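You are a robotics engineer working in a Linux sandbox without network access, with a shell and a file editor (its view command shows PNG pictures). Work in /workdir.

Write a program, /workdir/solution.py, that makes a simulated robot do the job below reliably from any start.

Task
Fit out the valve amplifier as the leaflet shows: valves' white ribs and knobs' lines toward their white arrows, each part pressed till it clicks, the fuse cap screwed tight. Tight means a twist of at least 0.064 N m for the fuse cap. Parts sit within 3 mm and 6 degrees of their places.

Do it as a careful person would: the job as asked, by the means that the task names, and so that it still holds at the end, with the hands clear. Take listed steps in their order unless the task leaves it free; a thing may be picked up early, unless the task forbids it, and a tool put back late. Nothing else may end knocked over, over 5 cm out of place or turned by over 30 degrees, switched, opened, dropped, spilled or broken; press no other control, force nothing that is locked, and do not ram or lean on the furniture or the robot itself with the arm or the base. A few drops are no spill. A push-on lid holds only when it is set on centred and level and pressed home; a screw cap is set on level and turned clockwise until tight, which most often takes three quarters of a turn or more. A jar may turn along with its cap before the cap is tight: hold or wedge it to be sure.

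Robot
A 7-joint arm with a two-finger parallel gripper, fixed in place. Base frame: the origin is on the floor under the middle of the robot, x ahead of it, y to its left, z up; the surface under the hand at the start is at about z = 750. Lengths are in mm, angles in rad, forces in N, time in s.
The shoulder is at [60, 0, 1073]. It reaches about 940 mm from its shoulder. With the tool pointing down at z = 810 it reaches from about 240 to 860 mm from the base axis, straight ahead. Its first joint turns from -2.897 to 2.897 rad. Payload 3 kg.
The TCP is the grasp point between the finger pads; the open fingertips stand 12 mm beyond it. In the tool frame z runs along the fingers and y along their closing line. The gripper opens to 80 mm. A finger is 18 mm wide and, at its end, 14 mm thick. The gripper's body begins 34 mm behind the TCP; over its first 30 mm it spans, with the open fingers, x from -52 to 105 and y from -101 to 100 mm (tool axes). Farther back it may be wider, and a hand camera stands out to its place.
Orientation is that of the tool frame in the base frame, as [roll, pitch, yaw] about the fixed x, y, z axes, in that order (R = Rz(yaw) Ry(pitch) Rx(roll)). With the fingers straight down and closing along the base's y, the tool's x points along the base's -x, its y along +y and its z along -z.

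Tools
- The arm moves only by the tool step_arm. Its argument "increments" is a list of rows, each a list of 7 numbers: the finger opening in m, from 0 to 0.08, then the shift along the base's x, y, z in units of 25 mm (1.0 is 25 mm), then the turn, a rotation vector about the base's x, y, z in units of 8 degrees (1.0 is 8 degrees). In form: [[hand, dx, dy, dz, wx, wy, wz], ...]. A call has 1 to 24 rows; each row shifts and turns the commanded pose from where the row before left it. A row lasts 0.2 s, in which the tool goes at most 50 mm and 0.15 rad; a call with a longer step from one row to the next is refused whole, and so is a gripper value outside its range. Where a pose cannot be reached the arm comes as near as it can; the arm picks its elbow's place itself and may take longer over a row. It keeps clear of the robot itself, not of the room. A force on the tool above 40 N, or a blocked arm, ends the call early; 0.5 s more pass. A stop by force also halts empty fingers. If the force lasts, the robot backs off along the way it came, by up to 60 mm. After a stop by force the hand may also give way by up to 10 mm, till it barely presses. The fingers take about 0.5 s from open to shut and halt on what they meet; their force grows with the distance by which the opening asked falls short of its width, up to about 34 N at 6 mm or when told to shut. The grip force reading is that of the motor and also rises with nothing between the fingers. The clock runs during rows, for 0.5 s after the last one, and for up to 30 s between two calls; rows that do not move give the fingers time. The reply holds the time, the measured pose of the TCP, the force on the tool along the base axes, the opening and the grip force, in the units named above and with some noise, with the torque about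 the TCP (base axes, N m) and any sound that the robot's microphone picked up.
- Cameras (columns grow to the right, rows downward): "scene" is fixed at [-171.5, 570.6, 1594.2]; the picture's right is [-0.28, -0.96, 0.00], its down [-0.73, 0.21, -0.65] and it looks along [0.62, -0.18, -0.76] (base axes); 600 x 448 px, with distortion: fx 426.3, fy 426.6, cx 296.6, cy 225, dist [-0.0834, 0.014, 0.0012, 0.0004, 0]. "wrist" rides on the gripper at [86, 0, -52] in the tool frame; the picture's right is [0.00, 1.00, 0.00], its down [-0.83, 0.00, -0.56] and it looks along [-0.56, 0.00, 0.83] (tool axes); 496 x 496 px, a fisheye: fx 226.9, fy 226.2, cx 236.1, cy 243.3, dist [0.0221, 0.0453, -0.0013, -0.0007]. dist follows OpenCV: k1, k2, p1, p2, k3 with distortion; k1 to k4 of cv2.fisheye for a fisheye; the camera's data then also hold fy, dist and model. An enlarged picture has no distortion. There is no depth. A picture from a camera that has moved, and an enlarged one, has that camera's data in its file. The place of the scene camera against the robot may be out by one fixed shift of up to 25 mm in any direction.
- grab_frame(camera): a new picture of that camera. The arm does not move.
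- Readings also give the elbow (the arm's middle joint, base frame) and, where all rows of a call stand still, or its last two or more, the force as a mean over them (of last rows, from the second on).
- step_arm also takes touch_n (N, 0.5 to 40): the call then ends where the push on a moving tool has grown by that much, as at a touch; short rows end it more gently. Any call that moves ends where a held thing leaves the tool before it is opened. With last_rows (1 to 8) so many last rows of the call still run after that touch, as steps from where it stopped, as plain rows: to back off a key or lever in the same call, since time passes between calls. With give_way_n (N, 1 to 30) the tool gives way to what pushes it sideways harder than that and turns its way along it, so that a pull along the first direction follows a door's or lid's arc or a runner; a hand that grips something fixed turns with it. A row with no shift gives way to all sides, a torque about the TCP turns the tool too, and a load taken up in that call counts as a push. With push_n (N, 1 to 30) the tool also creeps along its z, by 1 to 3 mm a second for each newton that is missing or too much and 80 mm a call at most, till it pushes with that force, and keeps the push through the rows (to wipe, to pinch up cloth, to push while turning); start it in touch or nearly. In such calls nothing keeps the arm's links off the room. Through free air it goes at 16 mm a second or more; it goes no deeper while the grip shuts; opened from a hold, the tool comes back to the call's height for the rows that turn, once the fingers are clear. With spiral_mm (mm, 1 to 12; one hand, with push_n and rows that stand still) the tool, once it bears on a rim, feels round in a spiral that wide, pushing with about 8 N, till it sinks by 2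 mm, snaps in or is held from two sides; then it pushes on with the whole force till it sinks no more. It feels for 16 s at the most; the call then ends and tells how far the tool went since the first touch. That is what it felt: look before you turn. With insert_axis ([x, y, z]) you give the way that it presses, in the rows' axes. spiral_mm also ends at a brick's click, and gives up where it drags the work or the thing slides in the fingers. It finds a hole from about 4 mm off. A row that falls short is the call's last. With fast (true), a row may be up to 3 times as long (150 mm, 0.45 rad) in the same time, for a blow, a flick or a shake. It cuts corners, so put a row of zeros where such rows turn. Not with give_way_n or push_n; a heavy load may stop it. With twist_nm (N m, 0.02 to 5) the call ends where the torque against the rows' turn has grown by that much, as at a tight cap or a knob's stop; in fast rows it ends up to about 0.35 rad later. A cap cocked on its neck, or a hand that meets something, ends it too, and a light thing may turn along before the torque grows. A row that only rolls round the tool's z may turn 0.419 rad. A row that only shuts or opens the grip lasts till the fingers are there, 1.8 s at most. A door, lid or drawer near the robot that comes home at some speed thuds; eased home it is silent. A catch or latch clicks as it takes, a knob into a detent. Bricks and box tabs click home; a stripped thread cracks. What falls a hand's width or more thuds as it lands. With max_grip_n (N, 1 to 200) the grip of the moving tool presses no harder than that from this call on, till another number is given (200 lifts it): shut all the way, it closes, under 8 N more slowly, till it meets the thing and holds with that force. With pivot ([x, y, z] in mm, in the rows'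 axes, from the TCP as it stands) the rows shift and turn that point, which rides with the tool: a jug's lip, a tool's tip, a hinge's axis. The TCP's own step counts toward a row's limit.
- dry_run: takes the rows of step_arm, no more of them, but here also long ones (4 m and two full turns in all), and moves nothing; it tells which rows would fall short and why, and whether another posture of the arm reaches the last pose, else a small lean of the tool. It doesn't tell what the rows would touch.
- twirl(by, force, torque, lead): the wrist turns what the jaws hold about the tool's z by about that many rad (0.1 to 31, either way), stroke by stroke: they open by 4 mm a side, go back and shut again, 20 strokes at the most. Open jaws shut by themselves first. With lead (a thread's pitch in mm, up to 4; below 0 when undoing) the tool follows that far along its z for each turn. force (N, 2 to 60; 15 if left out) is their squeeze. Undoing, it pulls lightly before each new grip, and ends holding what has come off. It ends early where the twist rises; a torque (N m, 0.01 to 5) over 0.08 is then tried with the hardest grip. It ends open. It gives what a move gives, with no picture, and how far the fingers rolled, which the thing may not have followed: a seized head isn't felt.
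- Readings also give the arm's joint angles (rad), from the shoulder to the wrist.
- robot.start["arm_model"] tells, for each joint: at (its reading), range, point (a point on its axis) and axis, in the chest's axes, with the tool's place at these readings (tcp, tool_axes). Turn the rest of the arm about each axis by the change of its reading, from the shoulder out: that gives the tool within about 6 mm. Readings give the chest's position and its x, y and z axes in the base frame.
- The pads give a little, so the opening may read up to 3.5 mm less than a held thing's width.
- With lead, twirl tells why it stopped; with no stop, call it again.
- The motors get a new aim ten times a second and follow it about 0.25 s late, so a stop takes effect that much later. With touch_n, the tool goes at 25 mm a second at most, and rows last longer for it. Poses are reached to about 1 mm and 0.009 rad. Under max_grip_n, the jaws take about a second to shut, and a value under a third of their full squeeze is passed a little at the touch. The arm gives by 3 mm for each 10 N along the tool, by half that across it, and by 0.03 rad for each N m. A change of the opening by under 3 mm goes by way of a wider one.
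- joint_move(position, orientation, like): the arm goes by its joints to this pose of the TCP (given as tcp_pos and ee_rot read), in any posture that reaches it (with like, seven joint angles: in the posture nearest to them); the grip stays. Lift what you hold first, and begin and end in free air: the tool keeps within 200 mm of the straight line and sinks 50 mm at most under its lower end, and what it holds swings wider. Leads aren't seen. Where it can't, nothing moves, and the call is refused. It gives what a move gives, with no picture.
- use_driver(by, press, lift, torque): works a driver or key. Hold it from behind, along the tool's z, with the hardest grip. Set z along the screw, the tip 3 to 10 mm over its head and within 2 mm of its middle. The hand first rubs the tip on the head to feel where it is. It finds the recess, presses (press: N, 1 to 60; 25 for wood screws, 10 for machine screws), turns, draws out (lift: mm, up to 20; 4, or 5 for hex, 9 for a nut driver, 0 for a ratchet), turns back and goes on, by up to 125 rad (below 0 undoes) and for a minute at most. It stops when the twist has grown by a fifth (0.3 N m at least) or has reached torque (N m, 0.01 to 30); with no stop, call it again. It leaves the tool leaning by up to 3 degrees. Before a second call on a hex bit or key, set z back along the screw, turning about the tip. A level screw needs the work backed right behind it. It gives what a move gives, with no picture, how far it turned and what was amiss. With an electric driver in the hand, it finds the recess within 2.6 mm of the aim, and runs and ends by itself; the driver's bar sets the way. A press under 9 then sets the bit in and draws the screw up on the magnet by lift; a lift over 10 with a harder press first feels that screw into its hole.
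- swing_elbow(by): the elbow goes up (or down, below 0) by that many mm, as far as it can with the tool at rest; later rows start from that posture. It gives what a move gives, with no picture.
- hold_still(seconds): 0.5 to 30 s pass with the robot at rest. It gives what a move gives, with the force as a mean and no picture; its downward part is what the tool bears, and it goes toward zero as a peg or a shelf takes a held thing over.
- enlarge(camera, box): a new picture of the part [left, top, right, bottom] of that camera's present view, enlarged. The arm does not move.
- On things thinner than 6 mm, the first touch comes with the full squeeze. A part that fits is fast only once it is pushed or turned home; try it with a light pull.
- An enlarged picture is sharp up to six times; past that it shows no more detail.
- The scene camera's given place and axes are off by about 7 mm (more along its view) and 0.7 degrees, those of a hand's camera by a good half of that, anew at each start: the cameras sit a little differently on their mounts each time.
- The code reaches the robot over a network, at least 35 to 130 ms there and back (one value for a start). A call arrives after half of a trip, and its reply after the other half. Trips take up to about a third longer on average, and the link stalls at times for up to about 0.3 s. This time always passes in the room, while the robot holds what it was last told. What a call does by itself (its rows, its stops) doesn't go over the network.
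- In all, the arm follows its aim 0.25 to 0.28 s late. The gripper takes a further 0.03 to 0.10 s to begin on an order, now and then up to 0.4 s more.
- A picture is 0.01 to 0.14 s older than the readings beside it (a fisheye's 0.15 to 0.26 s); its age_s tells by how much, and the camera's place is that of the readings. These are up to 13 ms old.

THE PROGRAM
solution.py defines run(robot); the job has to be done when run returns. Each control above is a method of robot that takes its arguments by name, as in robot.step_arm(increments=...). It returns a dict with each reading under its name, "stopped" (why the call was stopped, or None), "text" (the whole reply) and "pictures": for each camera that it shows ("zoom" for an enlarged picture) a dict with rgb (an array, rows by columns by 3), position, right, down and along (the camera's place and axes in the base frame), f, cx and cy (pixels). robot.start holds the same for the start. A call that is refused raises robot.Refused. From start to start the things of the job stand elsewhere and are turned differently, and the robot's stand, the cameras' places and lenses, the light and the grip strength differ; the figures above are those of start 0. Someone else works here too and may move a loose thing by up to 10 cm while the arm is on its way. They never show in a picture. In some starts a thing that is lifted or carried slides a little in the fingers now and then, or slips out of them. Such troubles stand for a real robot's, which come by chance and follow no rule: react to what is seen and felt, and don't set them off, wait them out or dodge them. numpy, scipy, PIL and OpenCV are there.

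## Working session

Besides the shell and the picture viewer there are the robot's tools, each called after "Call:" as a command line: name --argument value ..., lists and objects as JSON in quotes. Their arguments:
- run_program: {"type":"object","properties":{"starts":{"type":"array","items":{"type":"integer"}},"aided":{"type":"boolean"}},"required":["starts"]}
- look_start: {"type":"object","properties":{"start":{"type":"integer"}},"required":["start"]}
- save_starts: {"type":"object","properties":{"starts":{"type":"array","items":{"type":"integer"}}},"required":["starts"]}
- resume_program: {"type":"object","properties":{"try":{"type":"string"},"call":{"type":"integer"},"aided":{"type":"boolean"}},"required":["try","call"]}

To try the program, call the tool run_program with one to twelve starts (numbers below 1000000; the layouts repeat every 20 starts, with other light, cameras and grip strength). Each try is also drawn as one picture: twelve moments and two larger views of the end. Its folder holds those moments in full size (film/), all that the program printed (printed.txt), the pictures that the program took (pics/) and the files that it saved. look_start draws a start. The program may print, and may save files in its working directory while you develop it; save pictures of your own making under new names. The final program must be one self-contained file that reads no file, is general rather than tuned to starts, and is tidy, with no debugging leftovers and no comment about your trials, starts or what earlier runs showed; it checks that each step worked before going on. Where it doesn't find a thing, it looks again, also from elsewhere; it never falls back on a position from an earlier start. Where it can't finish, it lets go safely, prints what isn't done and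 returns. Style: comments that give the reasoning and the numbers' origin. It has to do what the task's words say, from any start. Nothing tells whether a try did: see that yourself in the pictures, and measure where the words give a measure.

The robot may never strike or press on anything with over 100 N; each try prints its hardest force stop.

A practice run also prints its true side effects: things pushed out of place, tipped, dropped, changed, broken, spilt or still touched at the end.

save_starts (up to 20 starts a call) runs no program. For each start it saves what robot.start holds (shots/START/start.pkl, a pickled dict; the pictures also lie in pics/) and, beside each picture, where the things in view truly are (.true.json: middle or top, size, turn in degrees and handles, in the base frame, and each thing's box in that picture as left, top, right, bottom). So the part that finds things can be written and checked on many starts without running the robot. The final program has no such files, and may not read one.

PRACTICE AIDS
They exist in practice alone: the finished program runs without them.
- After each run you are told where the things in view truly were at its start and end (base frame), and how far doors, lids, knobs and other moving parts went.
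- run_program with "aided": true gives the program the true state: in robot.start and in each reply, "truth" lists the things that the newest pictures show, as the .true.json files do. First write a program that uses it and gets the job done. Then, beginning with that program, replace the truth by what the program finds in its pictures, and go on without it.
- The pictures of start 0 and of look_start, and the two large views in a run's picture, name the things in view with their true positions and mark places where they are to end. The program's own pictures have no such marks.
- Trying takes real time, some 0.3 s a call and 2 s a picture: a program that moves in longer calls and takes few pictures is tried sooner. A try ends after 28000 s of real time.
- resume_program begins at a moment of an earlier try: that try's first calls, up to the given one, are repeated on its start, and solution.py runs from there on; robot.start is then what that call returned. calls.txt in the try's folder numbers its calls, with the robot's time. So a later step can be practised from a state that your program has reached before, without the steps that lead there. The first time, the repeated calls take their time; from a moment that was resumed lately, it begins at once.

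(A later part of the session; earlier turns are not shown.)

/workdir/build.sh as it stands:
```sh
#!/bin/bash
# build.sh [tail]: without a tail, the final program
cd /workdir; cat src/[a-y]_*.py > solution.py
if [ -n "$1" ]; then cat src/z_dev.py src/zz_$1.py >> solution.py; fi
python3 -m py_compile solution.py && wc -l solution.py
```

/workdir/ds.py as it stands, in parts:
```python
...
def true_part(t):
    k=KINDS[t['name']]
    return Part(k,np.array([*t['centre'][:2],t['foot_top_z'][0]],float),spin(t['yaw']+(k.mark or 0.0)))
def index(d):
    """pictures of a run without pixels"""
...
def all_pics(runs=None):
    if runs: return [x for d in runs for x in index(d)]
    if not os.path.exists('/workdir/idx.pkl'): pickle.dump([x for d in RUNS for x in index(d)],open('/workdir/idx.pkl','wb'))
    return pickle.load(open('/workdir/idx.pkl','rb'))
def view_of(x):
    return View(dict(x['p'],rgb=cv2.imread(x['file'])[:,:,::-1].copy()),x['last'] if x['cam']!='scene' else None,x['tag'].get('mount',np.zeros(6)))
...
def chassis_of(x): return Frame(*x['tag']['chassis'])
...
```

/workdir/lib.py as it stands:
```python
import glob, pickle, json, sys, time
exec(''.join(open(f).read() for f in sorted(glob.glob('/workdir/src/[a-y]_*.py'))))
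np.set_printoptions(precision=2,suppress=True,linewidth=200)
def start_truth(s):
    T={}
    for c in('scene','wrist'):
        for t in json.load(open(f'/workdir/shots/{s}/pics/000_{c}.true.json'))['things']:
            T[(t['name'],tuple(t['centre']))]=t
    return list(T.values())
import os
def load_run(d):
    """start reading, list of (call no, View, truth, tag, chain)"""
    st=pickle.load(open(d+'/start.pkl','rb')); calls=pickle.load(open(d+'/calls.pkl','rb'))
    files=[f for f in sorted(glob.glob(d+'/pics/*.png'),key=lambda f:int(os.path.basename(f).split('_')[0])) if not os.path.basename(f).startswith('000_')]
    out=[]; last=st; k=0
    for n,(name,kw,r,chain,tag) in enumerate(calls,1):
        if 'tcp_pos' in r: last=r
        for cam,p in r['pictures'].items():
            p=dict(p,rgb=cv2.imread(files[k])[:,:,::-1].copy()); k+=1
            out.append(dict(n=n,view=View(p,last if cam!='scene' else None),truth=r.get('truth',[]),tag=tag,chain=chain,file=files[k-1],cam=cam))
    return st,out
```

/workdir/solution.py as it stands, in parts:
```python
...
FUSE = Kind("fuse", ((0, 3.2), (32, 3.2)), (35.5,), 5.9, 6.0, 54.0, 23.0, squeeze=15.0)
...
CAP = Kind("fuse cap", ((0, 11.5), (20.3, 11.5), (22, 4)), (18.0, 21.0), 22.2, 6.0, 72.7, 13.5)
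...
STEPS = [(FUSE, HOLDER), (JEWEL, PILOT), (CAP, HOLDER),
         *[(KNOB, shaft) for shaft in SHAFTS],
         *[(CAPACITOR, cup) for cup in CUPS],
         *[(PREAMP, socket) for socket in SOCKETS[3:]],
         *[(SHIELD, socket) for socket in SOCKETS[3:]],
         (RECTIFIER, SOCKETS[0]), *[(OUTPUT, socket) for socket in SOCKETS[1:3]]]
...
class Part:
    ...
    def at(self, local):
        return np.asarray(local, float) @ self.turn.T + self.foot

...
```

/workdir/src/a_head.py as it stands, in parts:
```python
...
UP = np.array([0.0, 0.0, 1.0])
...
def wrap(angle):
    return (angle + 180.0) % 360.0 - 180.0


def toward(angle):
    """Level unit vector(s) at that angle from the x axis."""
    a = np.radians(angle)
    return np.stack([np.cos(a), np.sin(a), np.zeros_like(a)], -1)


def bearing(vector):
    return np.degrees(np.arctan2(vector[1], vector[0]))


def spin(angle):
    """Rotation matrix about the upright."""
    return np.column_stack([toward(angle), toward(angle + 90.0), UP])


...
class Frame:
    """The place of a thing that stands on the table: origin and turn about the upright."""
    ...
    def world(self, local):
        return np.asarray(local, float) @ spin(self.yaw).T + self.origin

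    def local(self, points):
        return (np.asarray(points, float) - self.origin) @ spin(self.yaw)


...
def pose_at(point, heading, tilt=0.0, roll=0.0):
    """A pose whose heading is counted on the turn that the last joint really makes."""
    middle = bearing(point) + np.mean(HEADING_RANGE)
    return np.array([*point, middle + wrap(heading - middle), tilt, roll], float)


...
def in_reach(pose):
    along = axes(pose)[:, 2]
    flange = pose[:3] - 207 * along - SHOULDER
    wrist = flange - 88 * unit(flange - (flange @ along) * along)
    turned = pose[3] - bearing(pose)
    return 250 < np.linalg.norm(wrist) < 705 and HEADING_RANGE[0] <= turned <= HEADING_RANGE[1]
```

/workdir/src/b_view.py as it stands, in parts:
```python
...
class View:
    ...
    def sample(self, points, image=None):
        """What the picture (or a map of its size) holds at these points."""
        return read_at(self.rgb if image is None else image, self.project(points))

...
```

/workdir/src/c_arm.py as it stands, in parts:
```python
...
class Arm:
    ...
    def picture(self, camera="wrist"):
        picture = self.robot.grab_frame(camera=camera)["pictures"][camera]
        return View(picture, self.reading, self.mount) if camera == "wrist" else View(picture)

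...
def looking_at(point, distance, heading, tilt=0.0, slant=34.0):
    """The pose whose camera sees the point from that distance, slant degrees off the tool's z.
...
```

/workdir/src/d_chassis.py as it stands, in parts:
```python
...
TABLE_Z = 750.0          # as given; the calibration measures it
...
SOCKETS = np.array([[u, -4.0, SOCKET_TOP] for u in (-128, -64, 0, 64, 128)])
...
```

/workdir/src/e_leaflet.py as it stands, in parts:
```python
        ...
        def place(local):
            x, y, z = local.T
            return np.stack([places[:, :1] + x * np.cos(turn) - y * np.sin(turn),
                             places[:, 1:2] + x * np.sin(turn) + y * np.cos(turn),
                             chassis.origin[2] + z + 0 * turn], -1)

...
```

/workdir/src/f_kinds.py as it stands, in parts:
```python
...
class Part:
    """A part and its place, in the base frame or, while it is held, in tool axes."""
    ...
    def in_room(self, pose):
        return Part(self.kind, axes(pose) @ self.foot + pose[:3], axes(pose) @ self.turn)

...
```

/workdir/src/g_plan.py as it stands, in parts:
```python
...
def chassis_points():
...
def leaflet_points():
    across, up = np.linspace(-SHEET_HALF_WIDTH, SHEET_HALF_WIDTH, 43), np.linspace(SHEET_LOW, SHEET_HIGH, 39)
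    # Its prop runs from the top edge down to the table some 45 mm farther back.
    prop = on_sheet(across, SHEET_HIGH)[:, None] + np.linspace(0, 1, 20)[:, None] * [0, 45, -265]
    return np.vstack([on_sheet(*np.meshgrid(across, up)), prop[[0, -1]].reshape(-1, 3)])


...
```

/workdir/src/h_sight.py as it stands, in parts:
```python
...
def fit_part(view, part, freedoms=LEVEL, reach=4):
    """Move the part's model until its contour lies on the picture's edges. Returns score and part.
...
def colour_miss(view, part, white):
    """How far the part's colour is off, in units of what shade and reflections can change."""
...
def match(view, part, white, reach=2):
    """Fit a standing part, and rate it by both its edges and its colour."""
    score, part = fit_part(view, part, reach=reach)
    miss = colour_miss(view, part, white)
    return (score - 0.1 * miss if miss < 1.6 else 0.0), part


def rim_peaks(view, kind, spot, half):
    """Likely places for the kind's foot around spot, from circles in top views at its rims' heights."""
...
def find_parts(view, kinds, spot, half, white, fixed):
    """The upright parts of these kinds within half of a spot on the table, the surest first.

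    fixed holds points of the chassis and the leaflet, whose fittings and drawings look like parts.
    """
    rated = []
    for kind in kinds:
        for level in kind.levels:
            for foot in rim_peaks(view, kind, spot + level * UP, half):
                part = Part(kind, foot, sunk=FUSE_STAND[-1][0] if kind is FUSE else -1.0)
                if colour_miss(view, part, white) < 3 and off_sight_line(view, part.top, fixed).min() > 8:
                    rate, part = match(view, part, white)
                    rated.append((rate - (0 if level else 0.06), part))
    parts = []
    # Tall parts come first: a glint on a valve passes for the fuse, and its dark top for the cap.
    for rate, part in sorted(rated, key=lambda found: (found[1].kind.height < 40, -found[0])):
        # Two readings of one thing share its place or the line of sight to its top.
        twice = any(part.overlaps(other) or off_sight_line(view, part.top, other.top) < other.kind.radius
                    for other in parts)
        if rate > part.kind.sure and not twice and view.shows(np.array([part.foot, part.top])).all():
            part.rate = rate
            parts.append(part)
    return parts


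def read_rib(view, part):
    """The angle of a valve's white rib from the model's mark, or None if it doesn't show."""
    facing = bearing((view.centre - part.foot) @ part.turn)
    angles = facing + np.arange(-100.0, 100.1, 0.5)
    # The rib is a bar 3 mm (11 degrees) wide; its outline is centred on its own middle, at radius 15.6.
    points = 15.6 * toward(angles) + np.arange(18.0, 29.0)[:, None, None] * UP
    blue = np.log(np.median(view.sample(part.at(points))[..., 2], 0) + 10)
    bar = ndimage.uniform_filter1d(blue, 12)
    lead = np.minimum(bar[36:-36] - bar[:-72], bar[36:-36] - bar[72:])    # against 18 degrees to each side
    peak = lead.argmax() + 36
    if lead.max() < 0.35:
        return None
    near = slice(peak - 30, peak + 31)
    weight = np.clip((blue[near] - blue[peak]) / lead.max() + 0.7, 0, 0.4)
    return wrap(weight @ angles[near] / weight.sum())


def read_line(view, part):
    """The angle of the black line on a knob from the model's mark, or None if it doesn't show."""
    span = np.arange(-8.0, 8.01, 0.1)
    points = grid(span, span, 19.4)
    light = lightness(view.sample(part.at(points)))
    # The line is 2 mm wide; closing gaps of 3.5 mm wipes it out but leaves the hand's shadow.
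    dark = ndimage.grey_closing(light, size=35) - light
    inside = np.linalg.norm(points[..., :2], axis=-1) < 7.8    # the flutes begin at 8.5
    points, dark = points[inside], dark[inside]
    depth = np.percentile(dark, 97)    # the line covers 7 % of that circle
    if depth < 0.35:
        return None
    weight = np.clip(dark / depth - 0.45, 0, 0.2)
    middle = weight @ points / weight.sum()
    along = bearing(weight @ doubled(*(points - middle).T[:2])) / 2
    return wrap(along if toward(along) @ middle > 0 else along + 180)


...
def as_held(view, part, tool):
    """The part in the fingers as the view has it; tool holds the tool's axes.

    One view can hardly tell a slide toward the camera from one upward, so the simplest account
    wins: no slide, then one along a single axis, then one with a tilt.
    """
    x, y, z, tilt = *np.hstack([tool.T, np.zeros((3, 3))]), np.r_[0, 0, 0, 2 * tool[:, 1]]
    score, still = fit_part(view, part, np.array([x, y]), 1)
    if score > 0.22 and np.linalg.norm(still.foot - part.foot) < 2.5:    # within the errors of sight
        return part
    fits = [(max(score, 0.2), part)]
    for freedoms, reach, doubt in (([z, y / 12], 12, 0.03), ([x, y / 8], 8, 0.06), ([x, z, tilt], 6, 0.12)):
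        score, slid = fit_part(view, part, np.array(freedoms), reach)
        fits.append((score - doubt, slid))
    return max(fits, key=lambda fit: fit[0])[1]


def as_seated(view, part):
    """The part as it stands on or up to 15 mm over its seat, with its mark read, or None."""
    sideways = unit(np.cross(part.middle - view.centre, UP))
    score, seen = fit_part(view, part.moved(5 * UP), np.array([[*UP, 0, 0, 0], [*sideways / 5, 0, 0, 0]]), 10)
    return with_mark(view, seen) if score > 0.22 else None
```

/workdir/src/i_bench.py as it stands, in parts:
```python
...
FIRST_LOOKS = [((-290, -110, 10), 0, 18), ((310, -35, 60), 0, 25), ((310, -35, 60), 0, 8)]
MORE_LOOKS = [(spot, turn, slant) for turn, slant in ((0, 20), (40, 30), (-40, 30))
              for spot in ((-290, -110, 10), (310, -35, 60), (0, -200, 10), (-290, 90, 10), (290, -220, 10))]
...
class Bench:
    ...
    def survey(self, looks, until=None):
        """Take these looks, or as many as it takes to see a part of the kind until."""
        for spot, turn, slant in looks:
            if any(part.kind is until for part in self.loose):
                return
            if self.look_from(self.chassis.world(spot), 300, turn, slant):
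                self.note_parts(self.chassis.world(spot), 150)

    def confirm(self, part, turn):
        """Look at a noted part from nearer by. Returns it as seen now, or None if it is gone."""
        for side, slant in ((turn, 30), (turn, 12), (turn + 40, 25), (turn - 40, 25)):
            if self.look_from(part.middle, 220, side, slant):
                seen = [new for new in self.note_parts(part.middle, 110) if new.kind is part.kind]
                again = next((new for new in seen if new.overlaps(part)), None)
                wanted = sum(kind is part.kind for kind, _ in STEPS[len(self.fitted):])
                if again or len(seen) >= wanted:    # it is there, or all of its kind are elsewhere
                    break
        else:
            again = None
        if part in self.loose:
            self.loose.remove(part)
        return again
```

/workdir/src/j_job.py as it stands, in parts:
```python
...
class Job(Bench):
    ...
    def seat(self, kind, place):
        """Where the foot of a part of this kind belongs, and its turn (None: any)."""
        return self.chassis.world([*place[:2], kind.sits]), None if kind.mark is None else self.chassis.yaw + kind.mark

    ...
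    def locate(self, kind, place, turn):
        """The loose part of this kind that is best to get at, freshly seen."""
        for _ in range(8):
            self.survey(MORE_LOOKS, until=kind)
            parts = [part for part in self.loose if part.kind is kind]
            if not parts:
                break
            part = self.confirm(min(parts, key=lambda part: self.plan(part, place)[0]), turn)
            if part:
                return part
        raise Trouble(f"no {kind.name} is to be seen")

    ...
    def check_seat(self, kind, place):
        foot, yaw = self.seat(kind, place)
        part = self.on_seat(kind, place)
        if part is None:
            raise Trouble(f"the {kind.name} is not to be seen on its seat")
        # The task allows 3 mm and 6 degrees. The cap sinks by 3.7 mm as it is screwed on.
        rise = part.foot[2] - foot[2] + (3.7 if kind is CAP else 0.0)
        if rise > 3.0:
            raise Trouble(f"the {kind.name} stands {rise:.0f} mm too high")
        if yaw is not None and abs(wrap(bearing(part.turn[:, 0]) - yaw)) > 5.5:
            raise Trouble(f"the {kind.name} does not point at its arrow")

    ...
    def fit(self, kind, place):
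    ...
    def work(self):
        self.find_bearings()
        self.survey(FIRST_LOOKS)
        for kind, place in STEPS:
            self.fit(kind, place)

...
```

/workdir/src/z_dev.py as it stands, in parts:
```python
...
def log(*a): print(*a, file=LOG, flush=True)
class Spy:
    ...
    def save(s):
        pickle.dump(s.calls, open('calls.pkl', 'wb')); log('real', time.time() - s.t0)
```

```bash
cd /workdir; python3 - <<'E'
def sub(f,a,b):
    s=open(f).read(); assert s.count(a)==1,(f,a,s.count(a)); open(f,'w').write(s.replace(a,b))
s=open('src/h_sight.py').read()
a=s.index('def read_rib'); b=s.index('def read_line')
s=s[:a]+'''def read_rib(view, part):
    """The angle of a valve's white rib from the model's mark, or None if it doesn't show."""
    # Farther round than 80 degrees the white socket shows beside the base.
    angles = bearing((view.centre - part.foot) @ part.turn) + np.arange(-80.0, 80.1, 0.5)
    # The rib is a bar 3 mm (11 degrees) wide; its outline is centred on its own middle, at radius 15.8.
    points = 15.8 * toward(angles) + np.arange(23.0, 31.0)[:, None, None] * UP
    blue = np.log(np.median(view.sample(part.at(points))[..., 2], 0) + 10)
    bar = ndimage.uniform_filter1d(blue, 12)
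    lead = np.minimum(bar[28:-28] - bar[:-56], bar[28:-28] - bar[56:])    # against 14 degrees to each side
    peak = lead.argmax() + 28
    if lead.max() < 0.35:
        return None
    near = slice(peak - 24, peak + 25)
    weight = np.clip((blue[near] - blue[peak]) / lead.max() + 0.7, 0, 0.4)
    return wrap(weight @ angles[near] / weight.sum())


'''+s[b:]
a=s.index("    score, still = fit_part(view, part, np.array([x, y]), 1)"); b=s.index('def as_seated')
s=s[:a]+'''    fits = [(max(fit_part(view, part, np.array([x, y]), 1)[0], 0.2), part)]
    for freedoms, reach, doubt in (([z, y / 12], 12, 0.04), ([x, y / 8], 8, 0.08), ([x, z, tilt], 6, 0.16)):
        score, slid = fit_part(view, part, np.array(freedoms), reach)
        if np.linalg.norm(slid.foot - part.foot) > 2.5:    # less is within the errors of sight
            fits.append((score - doubt, slid))
    return max(fits, key=lambda fit: fit[0])[1]


'''+s[b:]
open('src/h_sight.py','w').write(s)
sub('src/j_job.py','''        # The task allows 3 mm and 6 degrees. The cap sinks by 3.7 mm as it is screwed on.
        rise = part.foot[2] - foot[2] + (3.7 if kind is CAP else 0.0)
        if rise > 3.0:''','''        # The picture tells the height to about 2 mm; the last bit is told by the click or the twist.
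        # The cap sinks by 3.7 mm as it is screwed on.
        rise = part.foot[2] - foot[2] + (3.7 if kind is CAP else 0.0)
        if rise > 4.0:''')
E
(python3 s3.py fuse lamp "fuse c" pointer > /tmp/a.txt &  python3 s3.py cap preamp valve rect output > /tmp/b.txt; wait); cat /tmp/a.txt /tmp/b.txt
```

```text
fuse             14 score [0.51 0.53 0.57] rise [-1.65 -1.43 -0.96  0.09  0.67] mark 0 [0. 0. 0.] empty []
   hand: false 0 of 17 [] slid err [3.02 6.82 7.38 8.18]
lamp jewel       13 score [0.37 0.38 0.43] rise [-1.38 -1.12 -0.74 -0.06  0.02] mark 0 [0. 0. 0.] empty []
   hand: false 0 of 13 [] slid err [0.47 0.7  0.92 1.15]
fuse cap         12 score [0.45 0.48 0.51] rise [-4.89 -4.29 -3.97 -3.48 -3.39] mark 0 [0. 0. 0.] empty []
   hand: false 0 of 12 [] slid err [0.18 0.61 0.76 0.82]
pointer knob     52 score [0.33 0.41 0.43] rise [-1.72 -1.36 -0.8  -0.3   0.85] mark 0 [1.85 2.3  4.1 ] empty []
   hand: false 0 of 24 [] slid err [0.26 1.21 4.79 6.57]
capacitor        26 score [0.41 0.47 0.57] rise [-1.38 -0.74 -0.04  0.98  2.68] mark 0 [0. 0. 0.] empty []
   hand: false 0 of 24 [] slid err [0.31 0.63 0.77 1.6 ]
preamp valve     26 score [0.41 0.43 0.44] rise [-1.64 -1.29 -0.62  0.15  0.45] mark 0 [1.52 1.77 2.04] empty []
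   hand: false 0 of 24 [] slid err [0.43 0.81 1.07 1.12]
valve shield     24 score [0.53 0.56 0.59] rise [-0.9  -0.67 -0.21  0.47  1.02] mark 0 [0. 0. 0.] empty []
   hand: false 0 of 24 [] slid err [0.25 0.66 0.67 0.67]
rectifier valve  12 score [0.38 0.39 0.41] rise [-1.46 -0.85  0.04  0.31  0.72] mark 0 [1.15 1.37 1.97] empty []
   hand: false 0 of 12 [] slid err [0.33 0.63 0.69 0.71]
output valve     24 score [0.41 0.44 0.47] rise [-1.39 -1.33 -0.65 -0.03  0.31] mark 0 [1.64 1.73 2.22] empty []
   hand: false 0 of 24 [] slid err [0.25 0.5  0.55 0.84]
```

```bash
cd /workdir; cat > src/zz_watch.py <<'E'
import traceback
_Job, _run = Job, run
def nearest(spy, part):
    T = [t for t in spy.truth if t['name'] == part.kind.name]
    t = min(T, key=lambda t: np.linalg.norm(t['centre'] - part.middle), default=None)
    if t is None: return ''
    e = part.middle - t['centre']
    return f"err {e} tilt {t['tilt']} yaw {wrap(bearing(part.turn[:, 0]) - t['yaw'] - part.kind.mark) if part.kind.mark else 0:.1f}" + (' !!OFF' if np.abs(e).max() > 2.6 or t['tilt'] > 2 else '')
class Job(_Job):
    def tag(self, what, part=None, **more):
        self.arm.robot.tag = dict(what=what, mount=self.arm.mount, chassis=(self.chassis.origin, self.chassis.yaw), leaflet=(self.leaflet.origin, self.leaflet.yaw), white=self.white, part=part and (part.kind.name, part.foot.copy(), part.turn.copy()), **more)
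    def calibrate(self):
        ok = super().calibrate(); log('CAL', ok, self.chassis, self.arm.mount[:3], np.degrees(self.arm.mount[3:]), self.leaflet, self.white); return ok
    def note_parts(self, spot, half):
        self.tag('note', spot=spot, half=half); t = time.time(); seen = super().note_parts(spot, half)
        log('NOTE', half, len(seen), 'loose', len(self.loose), f'{time.time() - t:.1f}s')
        for p in seen:
            n = nearest(self.arm.robot, p)
            if '!!' in n or half > 120: log('    ', p.kind.name, self.chassis.local(p.foot), n)
        return seen
    def plan(self, part, place):
        t = time.time(); r = super().plan(part, place); log('PLAN', part.kind.name, round(r[0], 1), r[1], nearest(self.arm.robot, part), f'{time.time() - t:.1f}s'); self.tag('pre', part); return r
    def look_in_hand(self):
        old = self.held; self.tag('hand', old.in_room(self.arm.pose)); super().look_in_hand()
        e = self.held.foot - old.foot
        log('HAND', nearest(self.arm.robot, old.in_room(self.arm.pose)), f'!!SLID {e}' if np.abs(e).max() > 0.1 else '')
    def follow_chassis(self, place):
        old = self.chassis; self.tag('seat'); super().follow_chassis(place)
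        if self.chassis is not old: log('!!CHASSIS', old, self.chassis)
    def on_seat(self, kind, place):
        foot, yaw = self.seat(kind, place); self.tag('done', Part(kind, foot, spin(yaw or 0.0))); p = super().on_seat(kind, place)
        log('SEAT', kind.name, p and (round(p.foot[2] - foot[2], 1), round(wrap(bearing(p.turn[:, 0]) - (yaw or 0)), 1), nearest(self.arm.robot, p)), repr(self.arm.sounds)); return p
    def attempt(self, kind, place, number):
        log('STEP', kind.name, place[:2], number)
        try: super().attempt(kind, place, number)
        except Trouble as e:
            log('!!TROUBLE', e); self.tag('trouble'); self.arm.picture(); self.arm.picture('scene')
            log('!!truth', [(t['centre'], t['tilt']) for t in self.arm.robot.truth if t['name'] == kind.name]); raise
def run(robot):
    spy = Spy(robot)
    try: _run(spy)
    except Exception: log('!!CRASH', traceback.format_exc()); print(traceback.format_exc()[-600:])
    finally: spy.save()
E
./build.sh watch; df -h . | tail -1; du -sh runs
cat > t6.py <<'E'
from lib import *
for s in range(20):
    T=start_truth(s); c=[t for t in T if t['name']=='amplifier chassis'][0]; F=Frame(np.array([*c['centre'][:2],750.]),c['yaw']); h=F.yaw+90
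    ok=lambda p,d,turn,sl,tilt=0: ''.join('y' if in_reach(looking_at(p,d,h+turn,l,sl+l-tilt)) else 'n' for l in(tilt,tilt+12))
    print(s,[ok(F.world(p),300,t,sl) for p,t,sl in FIRST_LOOKS],[ok(F.world(SOCKETS[2]),*a) for a in ((280, 0, 25, 0), (220, 75, 30, 0), (210, 10, 34, 15),(230, -10, 20, -15), (220, -75, 30, 0))],
      sum('y' in ok(F.world(p),300,t,sl) for p,t,sl in MORE_LOOKS), in_reach(pose_at(F.world([0,-60,330]),h)),[t['name'] for t in T if t['name'] in {k.name for k,_ in STEPS} and ok(np.array(t['centre']),220,0,30)!='yy'])
print([in_reach(pose_at(380 * toward(angle) + (TABLE_Z + 400) * UP, angle + 180)) for angle in (0,50,100,-50,-100)])
E
python3 t6.py
```

```text
1547 solution.py
/dev/vda        252G  2.5G   79G   4% /
1.1G	runs
0 ['yy', 'yy', 'ny'] ['yy', 'yy', 'yy', 'ny', 'yy'] 15 True []
1 ['yy', 'yy', 'ny'] ['yy', 'yy', 'yy', 'ny', 'yy'] 15 True ['output valve']
2 ['yy', 'yy', 'yy'] ['yy', 'yy', 'yy', 'yy', 'yy'] 15 True ['output valve']
3 ['yy', 'yy', 'yy'] ['yy', 'yy', 'yy', 'yy', 'yy'] 15 True []
4 ['yy', 'yy', 'yy'] ['yy', 'yy', 'yy', 'yy', 'yy'] 15 True ['output valve']
5 ['yy', 'yy', 'ny'] ['yy', 'yy', 'yy', 'yy', 'yy'] 15 True []
6 ['yy', 'yy', 'yy'] ['yy', 'yy', 'yy', 'yy', 'yy'] 15 True []
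7 ['yy', 'yy', 'ny'] ['yy', 'yy', 'yy', 'yy', 'yy'] 15 True []
8 ['yy', 'yy', 'yy'] ['yy', 'yy', 'yy', 'yy', 'yy'] 15 True []
9 ['yy', 'yy', 'yy'] ['yy', 'yy', 'yy', 'yy', 'yy'] 15 True []
10 ['yy', 'yy', 'ny'] ['yy', 'yy', 'yy', 'yy', 'yy'] 15 True []
11 ['yy', 'yy', 'yy'] ['yy', 'yy', 'yy', 'yy', 'yy'] 15 True []
12 ['yy', 'yy', 'yy'] ['yy', 'yy', 'yy', 'yy', 'yy'] 15 True []
13 ['yy', 'yy', 'yy'] ['yy', 'yy', 'yy', 'yy', 'yy'] 15 True ['output valve']
14 ['yy', 'yy', 'yy'] ['yy', 'yy', 'yy', 'yy', 'yy'] 15 True ['output valve']
15 ['yy', 'yy', 'ny'] ['yy', 'yy', 'yy', 'yy', 'yy'] 15 True ['output valve']
16 ['yy', 'yy', 'ny'] ['yy', 'yy', 'yy', 'yy', 'yy'] 15 True []
17 ['yy', 'yy', 'ny'] ['yy', 'yy', 'yy', 'yy', 'yy'] 15 True ['output valve']
18 ['yy', 'yy', 'yy'] ['yy', 'yy', 'yy', 'yy', 'yy'] 15 True []
19 ['yy', 'yy', 'yy'] ['yy', 'yy', 'yy', 'yy', 'yy'] 15 True ['output valve']
[np.True_, np.True_, np.True_, np.True_, np.True_]
```

```bash
cd /workdir; sed -i 's/\* UP, angle + 180))/* UP, angle))/' src/i_bench.py; ./build.sh watch
```

```text
1547 solution.py
```

Call:
run_program --starts '[80,95,87]' --aided true

```text
start 80: the program ran to its end; ended at 566 s after 352 calls; force stops 0; side effects: none; picture: runs/023_start80/film.png
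truly, at the start (base frame, mm): amplifier chassis middle [601.0, 415.0, 805.0], turned -45.0 degrees; fuse middle [313.0, 465.0, 772.0], turned -44.0 degrees; rectifier valve middle [793.0, 176.0, 807.0], turned -6.0 degrees; output valve middle [738.0, 209.0, 801.0], turned -51.0 degrees; output valve middle [847.0, 142.0, 801.0], turned 4.0 degrees; preamp valve middle [759.0, 121.0, 790.0], turned -61.0 degrees; preamp valve middle [726.0, 66.0, 790.0], turned -16.0 degrees; valve shield middle [705.0, 155.0, 809.0], turned -31.0 degrees; capacitor middle [671.0, 100.0, 798.0], turned -31.0 degrees; valve shield middle [814.0, 88.0, 809.0], turned -31.0 degrees; capacitor middle [781.0, 33.0, 798.0], turned -31.0 degrees; pointer knob middle [256.0, 588.0, 766.0], turned -14.0 degrees; pointer knob middle [288.0, 558.0, 766.0], turned -69.0 degrees; pointer knob middle [320.0, 527.0, 766.0], turned -34.0 degrees; pointer knob middle [352.0, 497.0, 766.0], turned -89.0 degrees; lamp jewel middle [230.0, 544.0, 766.0], turned -44.0 degrees
truly, at the end (base frame, mm): amplifier chassis middle [601.0, 415.0, 805.0], turned -45.0 degrees; rectifier valve middle [507.0, 503.0, 857.0], turned -46.0 degrees; output valve middle [552.0, 457.0, 851.0], turned -43.0 degrees; output valve middle [597.0, 412.0, 851.0], turned -46.0 degrees; preamp valve middle [688.0, 321.0, 841.0], turned -45.0 degrees; preamp valve middle [642.0, 367.0, 841.0], turned -45.0 degrees; valve shield middle [643.0, 367.0, 843.0], turned -32.0 degrees; capacitor middle [663.0, 429.0, 832.0], turned -32.0 degrees; valve shield middle [688.0, 322.0, 843.0], turned -72.0 degrees; capacitor middle [615.0, 477.0, 832.0], turned -72.0 degrees; pointer knob middle [533.0, 396.0, 817.0], turned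 -45.0 degrees; pointer knob middle [648.0, 281.0, 817.0], turned -46.0 degrees; pointer knob middle [610.0, 320.0, 817.0], turned -45.0 degrees; pointer knob middle [572.0, 358.0, 817.0], turned -46.0 degrees; lamp jewel middle [495.0, 434.0, 818.0], turned -44.0 degrees; fuse cap middle [461.0, 468.0, 830.0], turned -35.0 degrees
All parts are fitted, and the fuse cap is tight.

start 95: the program ran to its end; ended at 572 s after 376 calls; force stops 0; side effects: none; picture: runs/023_start95/film.png
truly, at the start (base frame, mm): amplifier chassis middle [567.0, 359.0, 805.0], turned -39.0 degrees; fuse middle [324.0, 422.0, 772.0], turned -48.0 degrees; rectifier valve middle [844.0, 154.0, 807.0], turned -34.0 degrees; output valve middle [811.0, 208.0, 801.0], turned -79.0 degrees; output valve middle [877.0, 98.0, 801.0], turned -24.0 degrees; preamp valve middle [789.0, 121.0, 790.0], turned -89.0 degrees; preamp valve middle [734.0, 87.0, 790.0], turned -44.0 degrees; valve shield middle [756.0, 175.0, 809.0], turned -59.0 degrees; capacitor middle [702.0, 142.0, 798.0], turned -59.0 degrees; valve shield middle [822.0, 66.0, 809.0], turned -59.0 degrees; capacitor middle [768.0, 33.0, 798.0], turned -59.0 degrees; pointer knob middle [278.0, 549.0, 766.0], turned -18.0 degrees; pointer knob middle [307.0, 516.0, 766.0], turned -73.0 degrees; pointer knob middle [336.0, 483.0, 766.0], turned -38.0 degrees; pointer knob middle [365.0, 450.0, 766.0], turned -93.0 degrees; lamp jewel middle [248.0, 508.0, 766.0], turned -48.0 degrees
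truly, at the end (base frame, mm): amplifier chassis middle [566.0, 359.0, 805.0], turned -39.0 degrees; rectifier valve middle [464.0, 436.0, 857.0], turned -38.0 degrees; output valve middle [514.0, 395.0, 851.0], turned -37.0 degrees; output valve middle [563.0, 355.0, 851.0], turned -38.0 degrees; preamp valve middle [663.0, 275.0, 841.0], turned -37.0 degrees; preamp valve middle [613.0, 315.0, 841.0], turned -38.0 degrees; valve shield middle [663.0, 275.0, 843.0], turned -99.0 degrees; capacitor middle [627.0, 380.0, 833.0], turned -59.0 degrees; valve shield middle [614.0, 315.0, 843.0], turned -59.0 degrees; capacitor middle [574.0, 422.0, 833.0], turned -99.0 degrees; pointer knob middle [502.0, 333.0, 817.0], turned -39.0 degrees; pointer knob middle [586.0, 265.0, 817.0], turned -38.0 degrees; pointer knob middle [627.0, 231.0, 817.0], turned -37.0 degrees; pointer knob middle [544.0, 299.0, 817.0], turned -37.0 degrees; lamp jewel middle [460.0, 367.0, 818.0], turned -29.0 degrees; fuse cap middle [422.0, 397.0, 830.0], turned -34.0 degrees
All parts are fitted, and the fuse cap is tight.

start 87: the program ran to its end; ended at 596 s after 375 calls; force stops 0; side effects: none; picture: runs/023_start87/film.png
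truly, at the start (base frame, mm): amplifier chassis middle [579.0, 395.0, 805.0], turned -42.0 degrees; fuse middle [333.0, 440.0, 772.0], turned -45.0 degrees; rectifier valve middle [783.0, 136.0, 807.0], turned -20.0 degrees; output valve middle [737.0, 181.0, 801.0], turned -65.0 degrees; output valve middle [828.0, 90.0, 801.0], turned -10.0 degrees; preamp valve middle [737.0, 91.0, 790.0], turned -75.0 degrees; preamp valve middle [692.0, 45.0, 790.0], turned -30.0 degrees; valve shield middle [692.0, 136.0, 809.0], turned -45.0 degrees; capacitor middle [647.0, 91.0, 798.0], turned -45.0 degrees; valve shield middle [783.0, 45.0, 809.0], turned -45.0 degrees; capacitor middle [737.0, 0.0, 798.0], turned -45.0 degrees; pointer knob middle [279.0, 565.0, 766.0], turned -15.0 degrees; pointer knob middle [310.0, 534.0, 766.0], turned -70.0 degrees; pointer knob middle [342.0, 502.0, 766.0], turned -35.0 degrees; pointer knob middle [373.0, 471.0, 766.0], turned -90.0 degrees; lamp jewel middle [252.0, 522.0, 766.0], turned -45.0 degrees
truly, at the end (base frame, mm): amplifier chassis middle [579.0, 395.0, 805.0], turned -42.0 degrees; rectifier valve middle [482.0, 478.0, 857.0], turned -42.0 degrees; output valve middle [529.0, 434.0, 851.0], turned -41.0 degrees; output valve middle [576.0, 391.0, 851.0], turned -42.0 degrees; preamp valve middle [671.0, 305.0, 841.0], turned -41.0 degrees; preamp valve middle [623.0, 348.0, 841.0], turned -42.0 degrees; valve shield middle [671.0, 306.0, 843.0], turned -14.0 degrees; capacitor middle [590.0, 458.0, 832.0], turned -85.0 degrees; valve shield middle [624.0, 349.0, 843.0], turned -45.0 degrees; capacitor middle [640.0, 412.0, 832.0], turned -45.0 degrees; pointer knob middle [513.0, 373.0, 817.0], turned -43.0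 degrees; pointer knob middle [553.0, 336.0, 817.0], turned -42.0 degrees; pointer knob middle [633.0, 264.0, 817.0], turned -41.0 degrees; pointer knob middle [593.0, 300.0, 817.0], turned -42.0 degrees; lamp jewel middle [473.0, 409.0, 818.0], turned -23.0 degrees; fuse cap middle [437.0, 441.0, 830.0], turned -29.0 degrees
All parts are fitted, and the fuse cap is tight.
```

```bash
cd /workdir; for d in runs/023*; do echo == $d; grep -c . $d/x.txt; grep "!!\|^CAL\|^real" $d/x.txt | cut -c1-220; done; grep "^NOTE\|^PLAN\|^SEAT\|^HAND\|^STEP" runs/023_start95/x.txt | cut -c1-170 | head -70
```

```text
== runs/023_start80
413
CAL True Frame(origin=array([600.87, 415.62, 748.87]), yaw=np.float64(-45.31057317713163)) [ 0.03 -2.41 -0.08] [-0.36  0.19 -0.14] Frame(origin=array([269.27, 638.41, 750.  ]), yaw=np.float64(-44.875)) [153.59 149.88 132
SEAT preamp valve (np.float64(-1.1), np.float64(0.3), 'err [ 0.67  0.78 -3.06] tilt 0 yaw -0.0 !!OFF') 'heard: snap'
SEAT output valve (np.float64(-1.3), np.float64(-1.0), 'err [ 0.94  0.97 -2.75] tilt 0 yaw -0.3 !!OFF') 'heard: snap'
real 1131.1600363254547
== runs/023_start87
449
CAL True Frame(origin=array([579.08, 395.56, 749.99]), yaw=np.float64(-42.199477833941096)) [3.59 2.08 2.82] [ 0.35 -0.26  0.2 ] Frame(origin=array([268.06, 628.17, 750.  ]), yaw=np.float64(-45.3125)) [168.45 138.7  112.
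     output valve [ 377.32 -184.27    6.  ] err [-93.17 -84.41  -0.01] tilt 0 yaw -32.2 !!OFF
     pointer knob [-200.79  -77.77    0.  ] err [ 5.09  0.82 -6.36] tilt 0 yaw -39.0 !!OFF
PLAN pointer knob 17.1 [378.09 472.82 773.99  14.96  16.     0.  ] err [ 5.09  0.82 -6.36] tilt 0 yaw -39.0 !!OFF 1.3s
     output valve [ 377.98 -182.45    6.  ] err [-91.46 -83.5   -0.01] tilt 0 yaw -32.2 !!OFF
     preamp valve [322.46 -87.86   6.  ] err [21.95 22.87  0.49] tilt 0 yaw 17.9 !!OFF
PLAN preamp valve 40.1 [758.95 113.87 820.99  32.88   8.     0.  ] err [21.95 22.87  0.49] tilt 0 yaw 17.9 !!OFF 1.5s
real 1210.8062772750854
== runs/023_start95
435
CAL True Frame(origin=array([566.5 , 358.51, 750.06]), yaw=np.float64(-39.18580982648965)) [-0.33  0.59 -4.19] [0.17 0.27 0.18] Frame(origin=array([267.07, 633.03, 750.  ]), yaw=np.float64(-45.1875)) [137.66 121.94 101.6
HAND err [-0.34 -0.43  0.51] tilt 4 yaw -2.2 !!OFF 
real 1177.3961527347565
NOTE 150 7 loose 7 4.7s
NOTE 150 8 loose 15 3.9s
NOTE 150 6 loose 15 3.2s
STEP fuse (-136.0, -61.0) 0
PLAN fuse 0.0 [323.23 420.73 791.56  50.81   0.     0.  ] err [-0.77 -1.27  0.06] tilt 0 yaw 0.0 0.0s
NOTE 110 5 loose 15 3.8s
NOTE 110 6 loose 15 3.4s
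PLAN fuse 0.0 [322.74 420.41 791.56  50.81   0.     0.  ] err [-1.26 -1.59  0.06] tilt 0 yaw 0.0 0.0s
PLAN fuse 0.0 [323.5  421.14 791.56  50.81   0.     0.  ] err [-0.5  -0.86  0.06] tilt 0 yaw 0.0 0.0s
HAND err [-0.29 -0.69  0.56] tilt 1 yaw 0.0 
SEAT fuse (np.float64(-0.1), np.float64(0.0), 'err [-0.52 -0.78 -0.03] tilt 0 yaw 0.0') ''
STEP lamp jewel (-88.0, -61.0) 0
PLAN lamp jewel 1.0 [246.51 507.12 770.56  50.81   0.     0.  ] err [-1.49 -0.88  0.06] tilt 0 yaw 0.0 0.1s
NOTE 110 5 loose 14 2.6s
PLAN lamp jewel 1.0 [247.4  506.9  770.56  50.81   0.     0.  ] err [-0.6  -1.1   0.06] tilt 0 yaw 0.0 0.1s
PLAN lamp jewel 1.0 [247.79 507.74 770.56  50.81   0.     0.  ] err [-0.21 -0.26  0.06] tilt 0 yaw 0.0 0.1s
HAND err [0.46 0.31 0.36] tilt 1 yaw 0.0 
SEAT lamp jewel (np.float64(-0.3), np.float64(0.0), 'err [-0.33 -0.11  0.17] tilt 0 yaw 0.0') 'heard: snap'
STEP fuse cap (-136.0, -61.0) 0
PLAN fuse cap 0.0 [285.22 464.32 774.06  50.81   0.     0.  ]  0.0s
NOTE 110 5 loose 13 2.3s
PLAN fuse cap 0.0 [285.08 464.47 774.06  50.81   0.     0.  ]  0.0s
PLAN fuse cap 0.0 [285.09 464.78 774.06  50.81   0.     0.  ]  0.0s
HAND  
SEAT fuse cap (np.float64(-3.6), np.float64(0.0), '') ''
STEP pointer knob (-34.0, -61.0) 0
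PLAN pointer knob 6.2 [335.9  482.59 774.06   3.57   8.     0.  ] err [-0.1  -0.41 -0.29] tilt 0 yaw -0.4 0.2s
PLAN pointer knob 2.4 [364.92 449.63 774.06  -2.41   8.     0.  ] err [-0.08 -0.37 -0.29] tilt 0 yaw 0.6 0.1s
PLAN pointer knob 3.4 [306.62 515.49 774.06   4.03   8.     0.  ] err [-0.38 -0.51 -0.29] tilt 0 yaw -1.0 0.1s
PLAN pointer knob 0.5 [277.75 548.46 774.06  77.8    0.     0.  ] err [-0.25 -0.54 -0.29] tilt 0 yaw -0.2 0.0s
NOTE 110 3 loose 12 1.9s
PLAN pointer knob 0.5 [277.85 548.46 774.06  77.32   0.     0.  ] err [-0.15 -0.54 -0.29] tilt 0 yaw -0.7 0.0s
PLAN pointer knob 0.5 [277.38 549.   774.06  77.34   0.     0.  ] err [-0.62  0.   -0.29] tilt 0 yaw -0.7 0.0s
HAND err [-0.28 -0.19  0.21] tilt 1 yaw -0.2 
SEAT pointer knob (np.float64(-0.9), np.float64(-0.1), 'err [-0.66 -0.11 -0.51] tilt 0 yaw -0.3') 'heard: snap'
STEP pointer knob (20.0, -61.0) 0
PLAN pointer knob 2.4 [364.92 449.63 774.06  -2.41   8.     0.  ] err [-0.08 -0.37 -0.29] tilt 0 yaw 0.6 0.1s
PLAN pointer knob 3.4 [306.97 515.43 774.06   3.87   8.     0.  ] err [-0.03 -0.57 -0.29] tilt 0 yaw -1.1 0.1s
PLAN pointer knob 6.2 [335.95 482.34 774.06   3.2    8.     0.  ] err [-0.05 -0.66 -0.29] tilt 0 yaw -0.8 0.2s
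NOTE 110 3 loose 11 2.4s
PLAN pointer knob 3.9 [365.24 449.73 774.06  -2.98   8.     0.  ] err [ 0.24 -0.27 -0.29] tilt 0 yaw 0.0 0.2s
PLAN pointer knob 4.4 [365.15 449.93 774.06   2.48   8.     0.  ] err [ 0.15 -0.07 -0.29] tilt 0 yaw -0.5 0.1s
HAND err [-0.34 -0.43  0.51] tilt 4 yaw -2.2 !!OFF 
SEAT pointer knob (np.float64(-0.5), np.float64(1.8), 'err [-0.57 -0.39 -0.09] tilt 0 yaw -0.3') 'heard: snap'
STEP pointer knob (74.0, -61.0) 0
PLAN pointer knob 6.1 [336.08 482.75 774.06   9.44   8.     0.  ] err [ 0.08 -0.25 -0.29] tilt 0 yaw -0.6 0.2s
PLAN pointer knob 3.4 [306.86 515.72 774.06   3.58   8.     0.  ] err [-0.14 -0.28 -0.29] tilt 0 yaw -1.4 0.1s
NOTE 110 2 loose 10 2.8s
PLAN pointer knob 3.4 [307.1  515.66 774.06   3.67   8.     0.  ] err [ 0.1  -0.34 -0.29] tilt 0 yaw -1.3 0.1s
PLAN pointer knob 3.4 [306.82 515.7  774.06   4.42   8.     0.  ] err [-0.18 -0.3  -0.29] tilt 0 yaw -0.6 0.1s
HAND err [-0.1  -0.03  0.31] tilt 0 yaw -0.5 
SEAT pointer knob (np.float64(-0.3), np.float64(0.9), 'err [-0.66 -0.56  0.14] tilt 0 yaw -0.3') 'heard: snap'
STEP pointer knob (128.0, -61.0) 0
PLAN pointer knob 3.4 [336.25 482.58 774.06   9.12   0.     0.  ] err [ 0.25 -0.42 -0.29] tilt 0 yaw -0.9 0.1s
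NOTE 110 1 loose 9 1.9s
PLAN pointer knob 3.4 [336.21 482.5  774.06   9.33   0.     0.  ] err [ 0.21 -0.5  -0.29] tilt 0 yaw -0.7 0.1s
PLAN pointer knob 3.4 [336.35 483.06 774.06   9.32   0.     0.  ] err [ 0.35  0.06 -0.29] tilt 0 yaw -0.7 0.1s
HAND err [ 1.7   0.15 -0.59] tilt 1 yaw -2.3 
SEAT pointer knob (np.float64(-0.5), np.float64(2.3), 'err [ 0.16 -0.56 -0.07] tilt 0 yaw 0.1') 'heard: snap'
STEP capacitor (-34.0, 54.0) 0
PLAN capacitor 2.0 [767.38  32.36 816.06  50.81   0.     0.  ] err [-0.62 -0.64  0.41] tilt 0 yaw 0.0 0.1s
PLAN capacitor 2.0 [701.51 142.23 816.06  50.81   0.     0.  ] err [-0.49  0.23  0.41] tilt 0 yaw 0.0 0.2s
NOTE 110 4 loose 8 3.4s
PLAN capacitor 2.0 [767.36  32.54 816.06  50.81   0.     0.  ] err [-0.64 -0.46  0.41] tilt 0 yaw 0.0 0.1s
PLAN capacitor 2.0 [767.43  32.57 816.06  50.81   0.     0.  ] err [-0.57 -0.43  0.41] tilt 0 yaw 0.0 0.1s
HAND err [-0.45  0.05 -0.29] tilt 0 yaw 0.0 
SEAT capacitor (np.float64(-0.3), np.float64(0.0), 'err [ 0.26 -0.11 -0.49] tilt 0 yaw 0.0') 'heard: snap'
STEP capacitor (34.0, 54.0) 0
PLAN capacitor 0.0 [701.35 142.29 816.06  50.81   0.     0.  ] err [-0.65  0.29  0.41] tilt 0 yaw 0.0 0.0s
NOTE 110 4 loose 7 2.8s
```

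View /workdir/runs/023_start95/film.png

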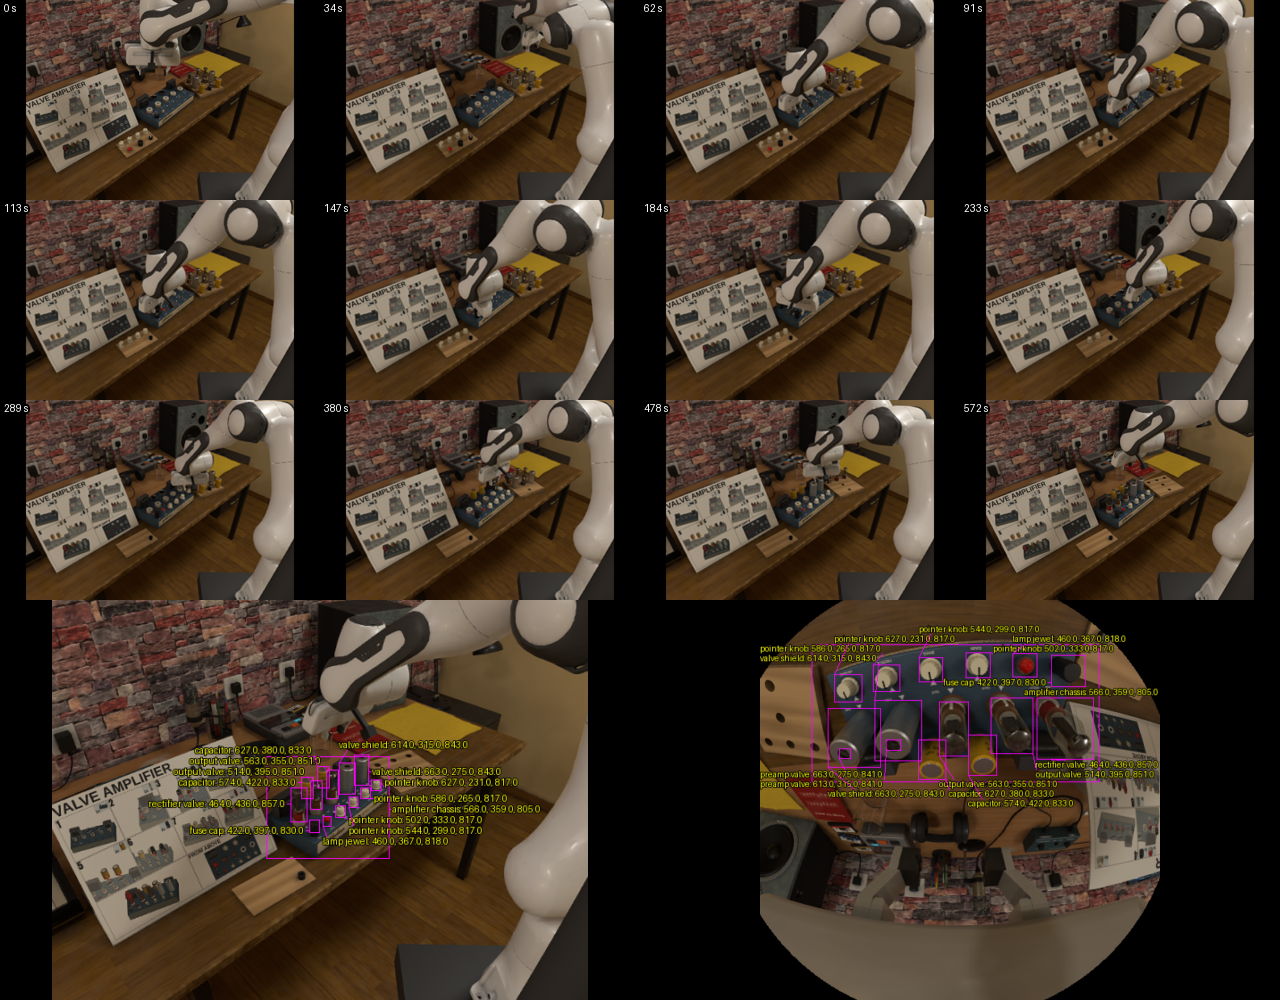

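```bash
cd /workdir; for d in runs/023*; do echo == $d; awk '/^STEP/{if(n>1)print s,n; s=$0;n=0} /^NOTE 110/{n++} END{if(n>1)print s,n}' $d/x.txt; grep -c spiral $d/calls.txt; done; grep -h "^cal " runs/02[0-2]*/x.txt | sed 's/.*origin=array(\[[^,]*,[^,]*, *\([0-9.]*\) *\]), yaw[^F]*Frame.*/\1/' | tr '\n' ' '
cat > n1.py <<'E'
from ds import *
P=all_pics(sorted(glob.glob('runs/023*')))
def fixed_of(x):
    ch=chassis_of(x); return np.vstack([ch.world(chassis_points()),Frame(*x['tag']['leaflet']).world(leaflet_points())])
for run in sorted({x['run'] for x in P}):
    xs=[x for x in P if x['run']==run and x['what']=='note']
    for x in xs[:1]+xs[3:5]:
        v=view_of(x); T=[true_part(t) for t in x['truth'] if t['name']=='fuse' and t['centre'][2]<790]
        if not T: continue
        p=T[0]; p.sunk=11.6; w=x['tag']['white']; ch=chassis_of(x)
        pk=rim_peaks(v,FUSE,np.r_[x['tag']['spot'][:2],ch.origin[2]+6],x['tag']['half']); d=np.linalg.norm(pk-p.foot,axis=1)
        print(run,x['n'],'true',match(v,p,w)[0],fit_part(v,p,reach=2)[0],colour_miss(v,p,w),'peak',d.argmin(),len(d),pk[d.argmin()]-p.foot,[round(match(v,Part(FUSE,f,sunk=11.6),w)[0],2) for f in pk[d<9]])
E
python3 n1.py
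```

```text
== runs/023_start80
STEP fuse (-136.0, -61.0) 0 2
0
== runs/023_start87
STEP fuse (-136.0, -61.0) 0 2
0
== runs/023_start95
STEP fuse (-136.0, -61.0) 0 2
STEP output valve [ 0. -4.] 0 2
0
750.15 749.98 749.24 750.79 749.86 750.36 750.24 750.08 750.01 750.46 750.62 750.08 749.36 750.2 750. 750.42 749.99 023_start80 14 true 0.5378589531741572 0.5448410405062621 0.04082179447961231 peak 0 25 [ 1.32 -0.17 -1.13] [np.float64(0.54), 0.0]
023_start80 20 true 0.35093933532339766 0.3627050394783659 0.19256717562675474 peak 2 25 [ 4.47  3.8  -1.13] [0.0, np.float64(0.3)]
023_start80 22 true 0.5696329266911118 0.6341475779896347 0.09673849228889712 peak 0 25 [ 0.47  0.6  -1.13] [np.float64(0.57)]
023_start87 14 true 0.49370961351696313 0.5110691249529411 0.18706812973945372 peak 1 25 [ 3.36  0.46 -0.01] [0.0, np.float64(0.49)]
023_start87 20 true 0.3738006290644417 0.4022466513365517 0.17004487495268544 peak 1 25 [ 3.51  5.04 -0.01] [0.0, np.float64(0.31)]
023_start87 22 true 0.6926593508390849 0.7131071722254837 0.6103604078292847 peak 0 25 [ 0.31  1.04 -0.01] [np.float64(0.7), 0.0]
023_start95 14 true 0.42972676337633137 0.4566246491757393 0.18197848796844485 peak 1 25 [ 2.22 -0.32  0.06] [0.0, np.float64(0.43), 0.0]
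023_start95 20 true 0.33745422306226774 0.3548897224919705 0.12178864479064944 peak 2 25 [3.63 3.13 0.06] [0.0, np.float64(0.31)]
023_start95 22 true 0.5893672658727394 0.6216211714074836 0.24090071916580202 peak 0 25 [ 0.43 -0.07  0.06] [np.float64(0.54)]
```

```bash
cd /workdir; python3 - <<'E'
def sub(f,a,b):
    s=open(f).read(); assert s.count(a)==1,(f,a,s.count(a)); open(f,'w').write(s.replace(a,b))
sub('src/i_bench.py','''        for side, slant in ((turn, 30), (turn, 12), (turn + 40, 25), (turn - 40, 25)):
''','''        # Ribs and colours show from the side; the thin fuse's place shows best from above.
        slants = (12, 30) if part.kind is FUSE else (30, 12)
        for side, slant in (*product([turn], slants), (turn + 40, 25), (turn - 40, 25)):
''')
sub('src/h_sight.py','''            for foot in rim_peaks(view, kind, spot + level * UP, half):''','''            # A part just outside the window would fall inside it if taken to stand lower.
            for foot in rim_peaks(view, kind, spot + level * UP, half if level else half - 20):''')
sub('src/h_sight.py','''            part.rate = rate
''','')
sub('src/j_job.py','''        for _ in range(8):
            self.survey(MORE_LOOKS, until=kind)''','''        if not self.loose:
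            self.survey(FIRST_LOOKS)
        for _ in range(8):
            self.survey(MORE_LOOKS, until=kind)''')
sub('src/j_job.py','''        self.survey(FIRST_LOOKS)
        for kind, place in STEPS:''','''        for kind, place in STEPS:''')
E
./build.sh watch
```

```text
1550 solution.py
```

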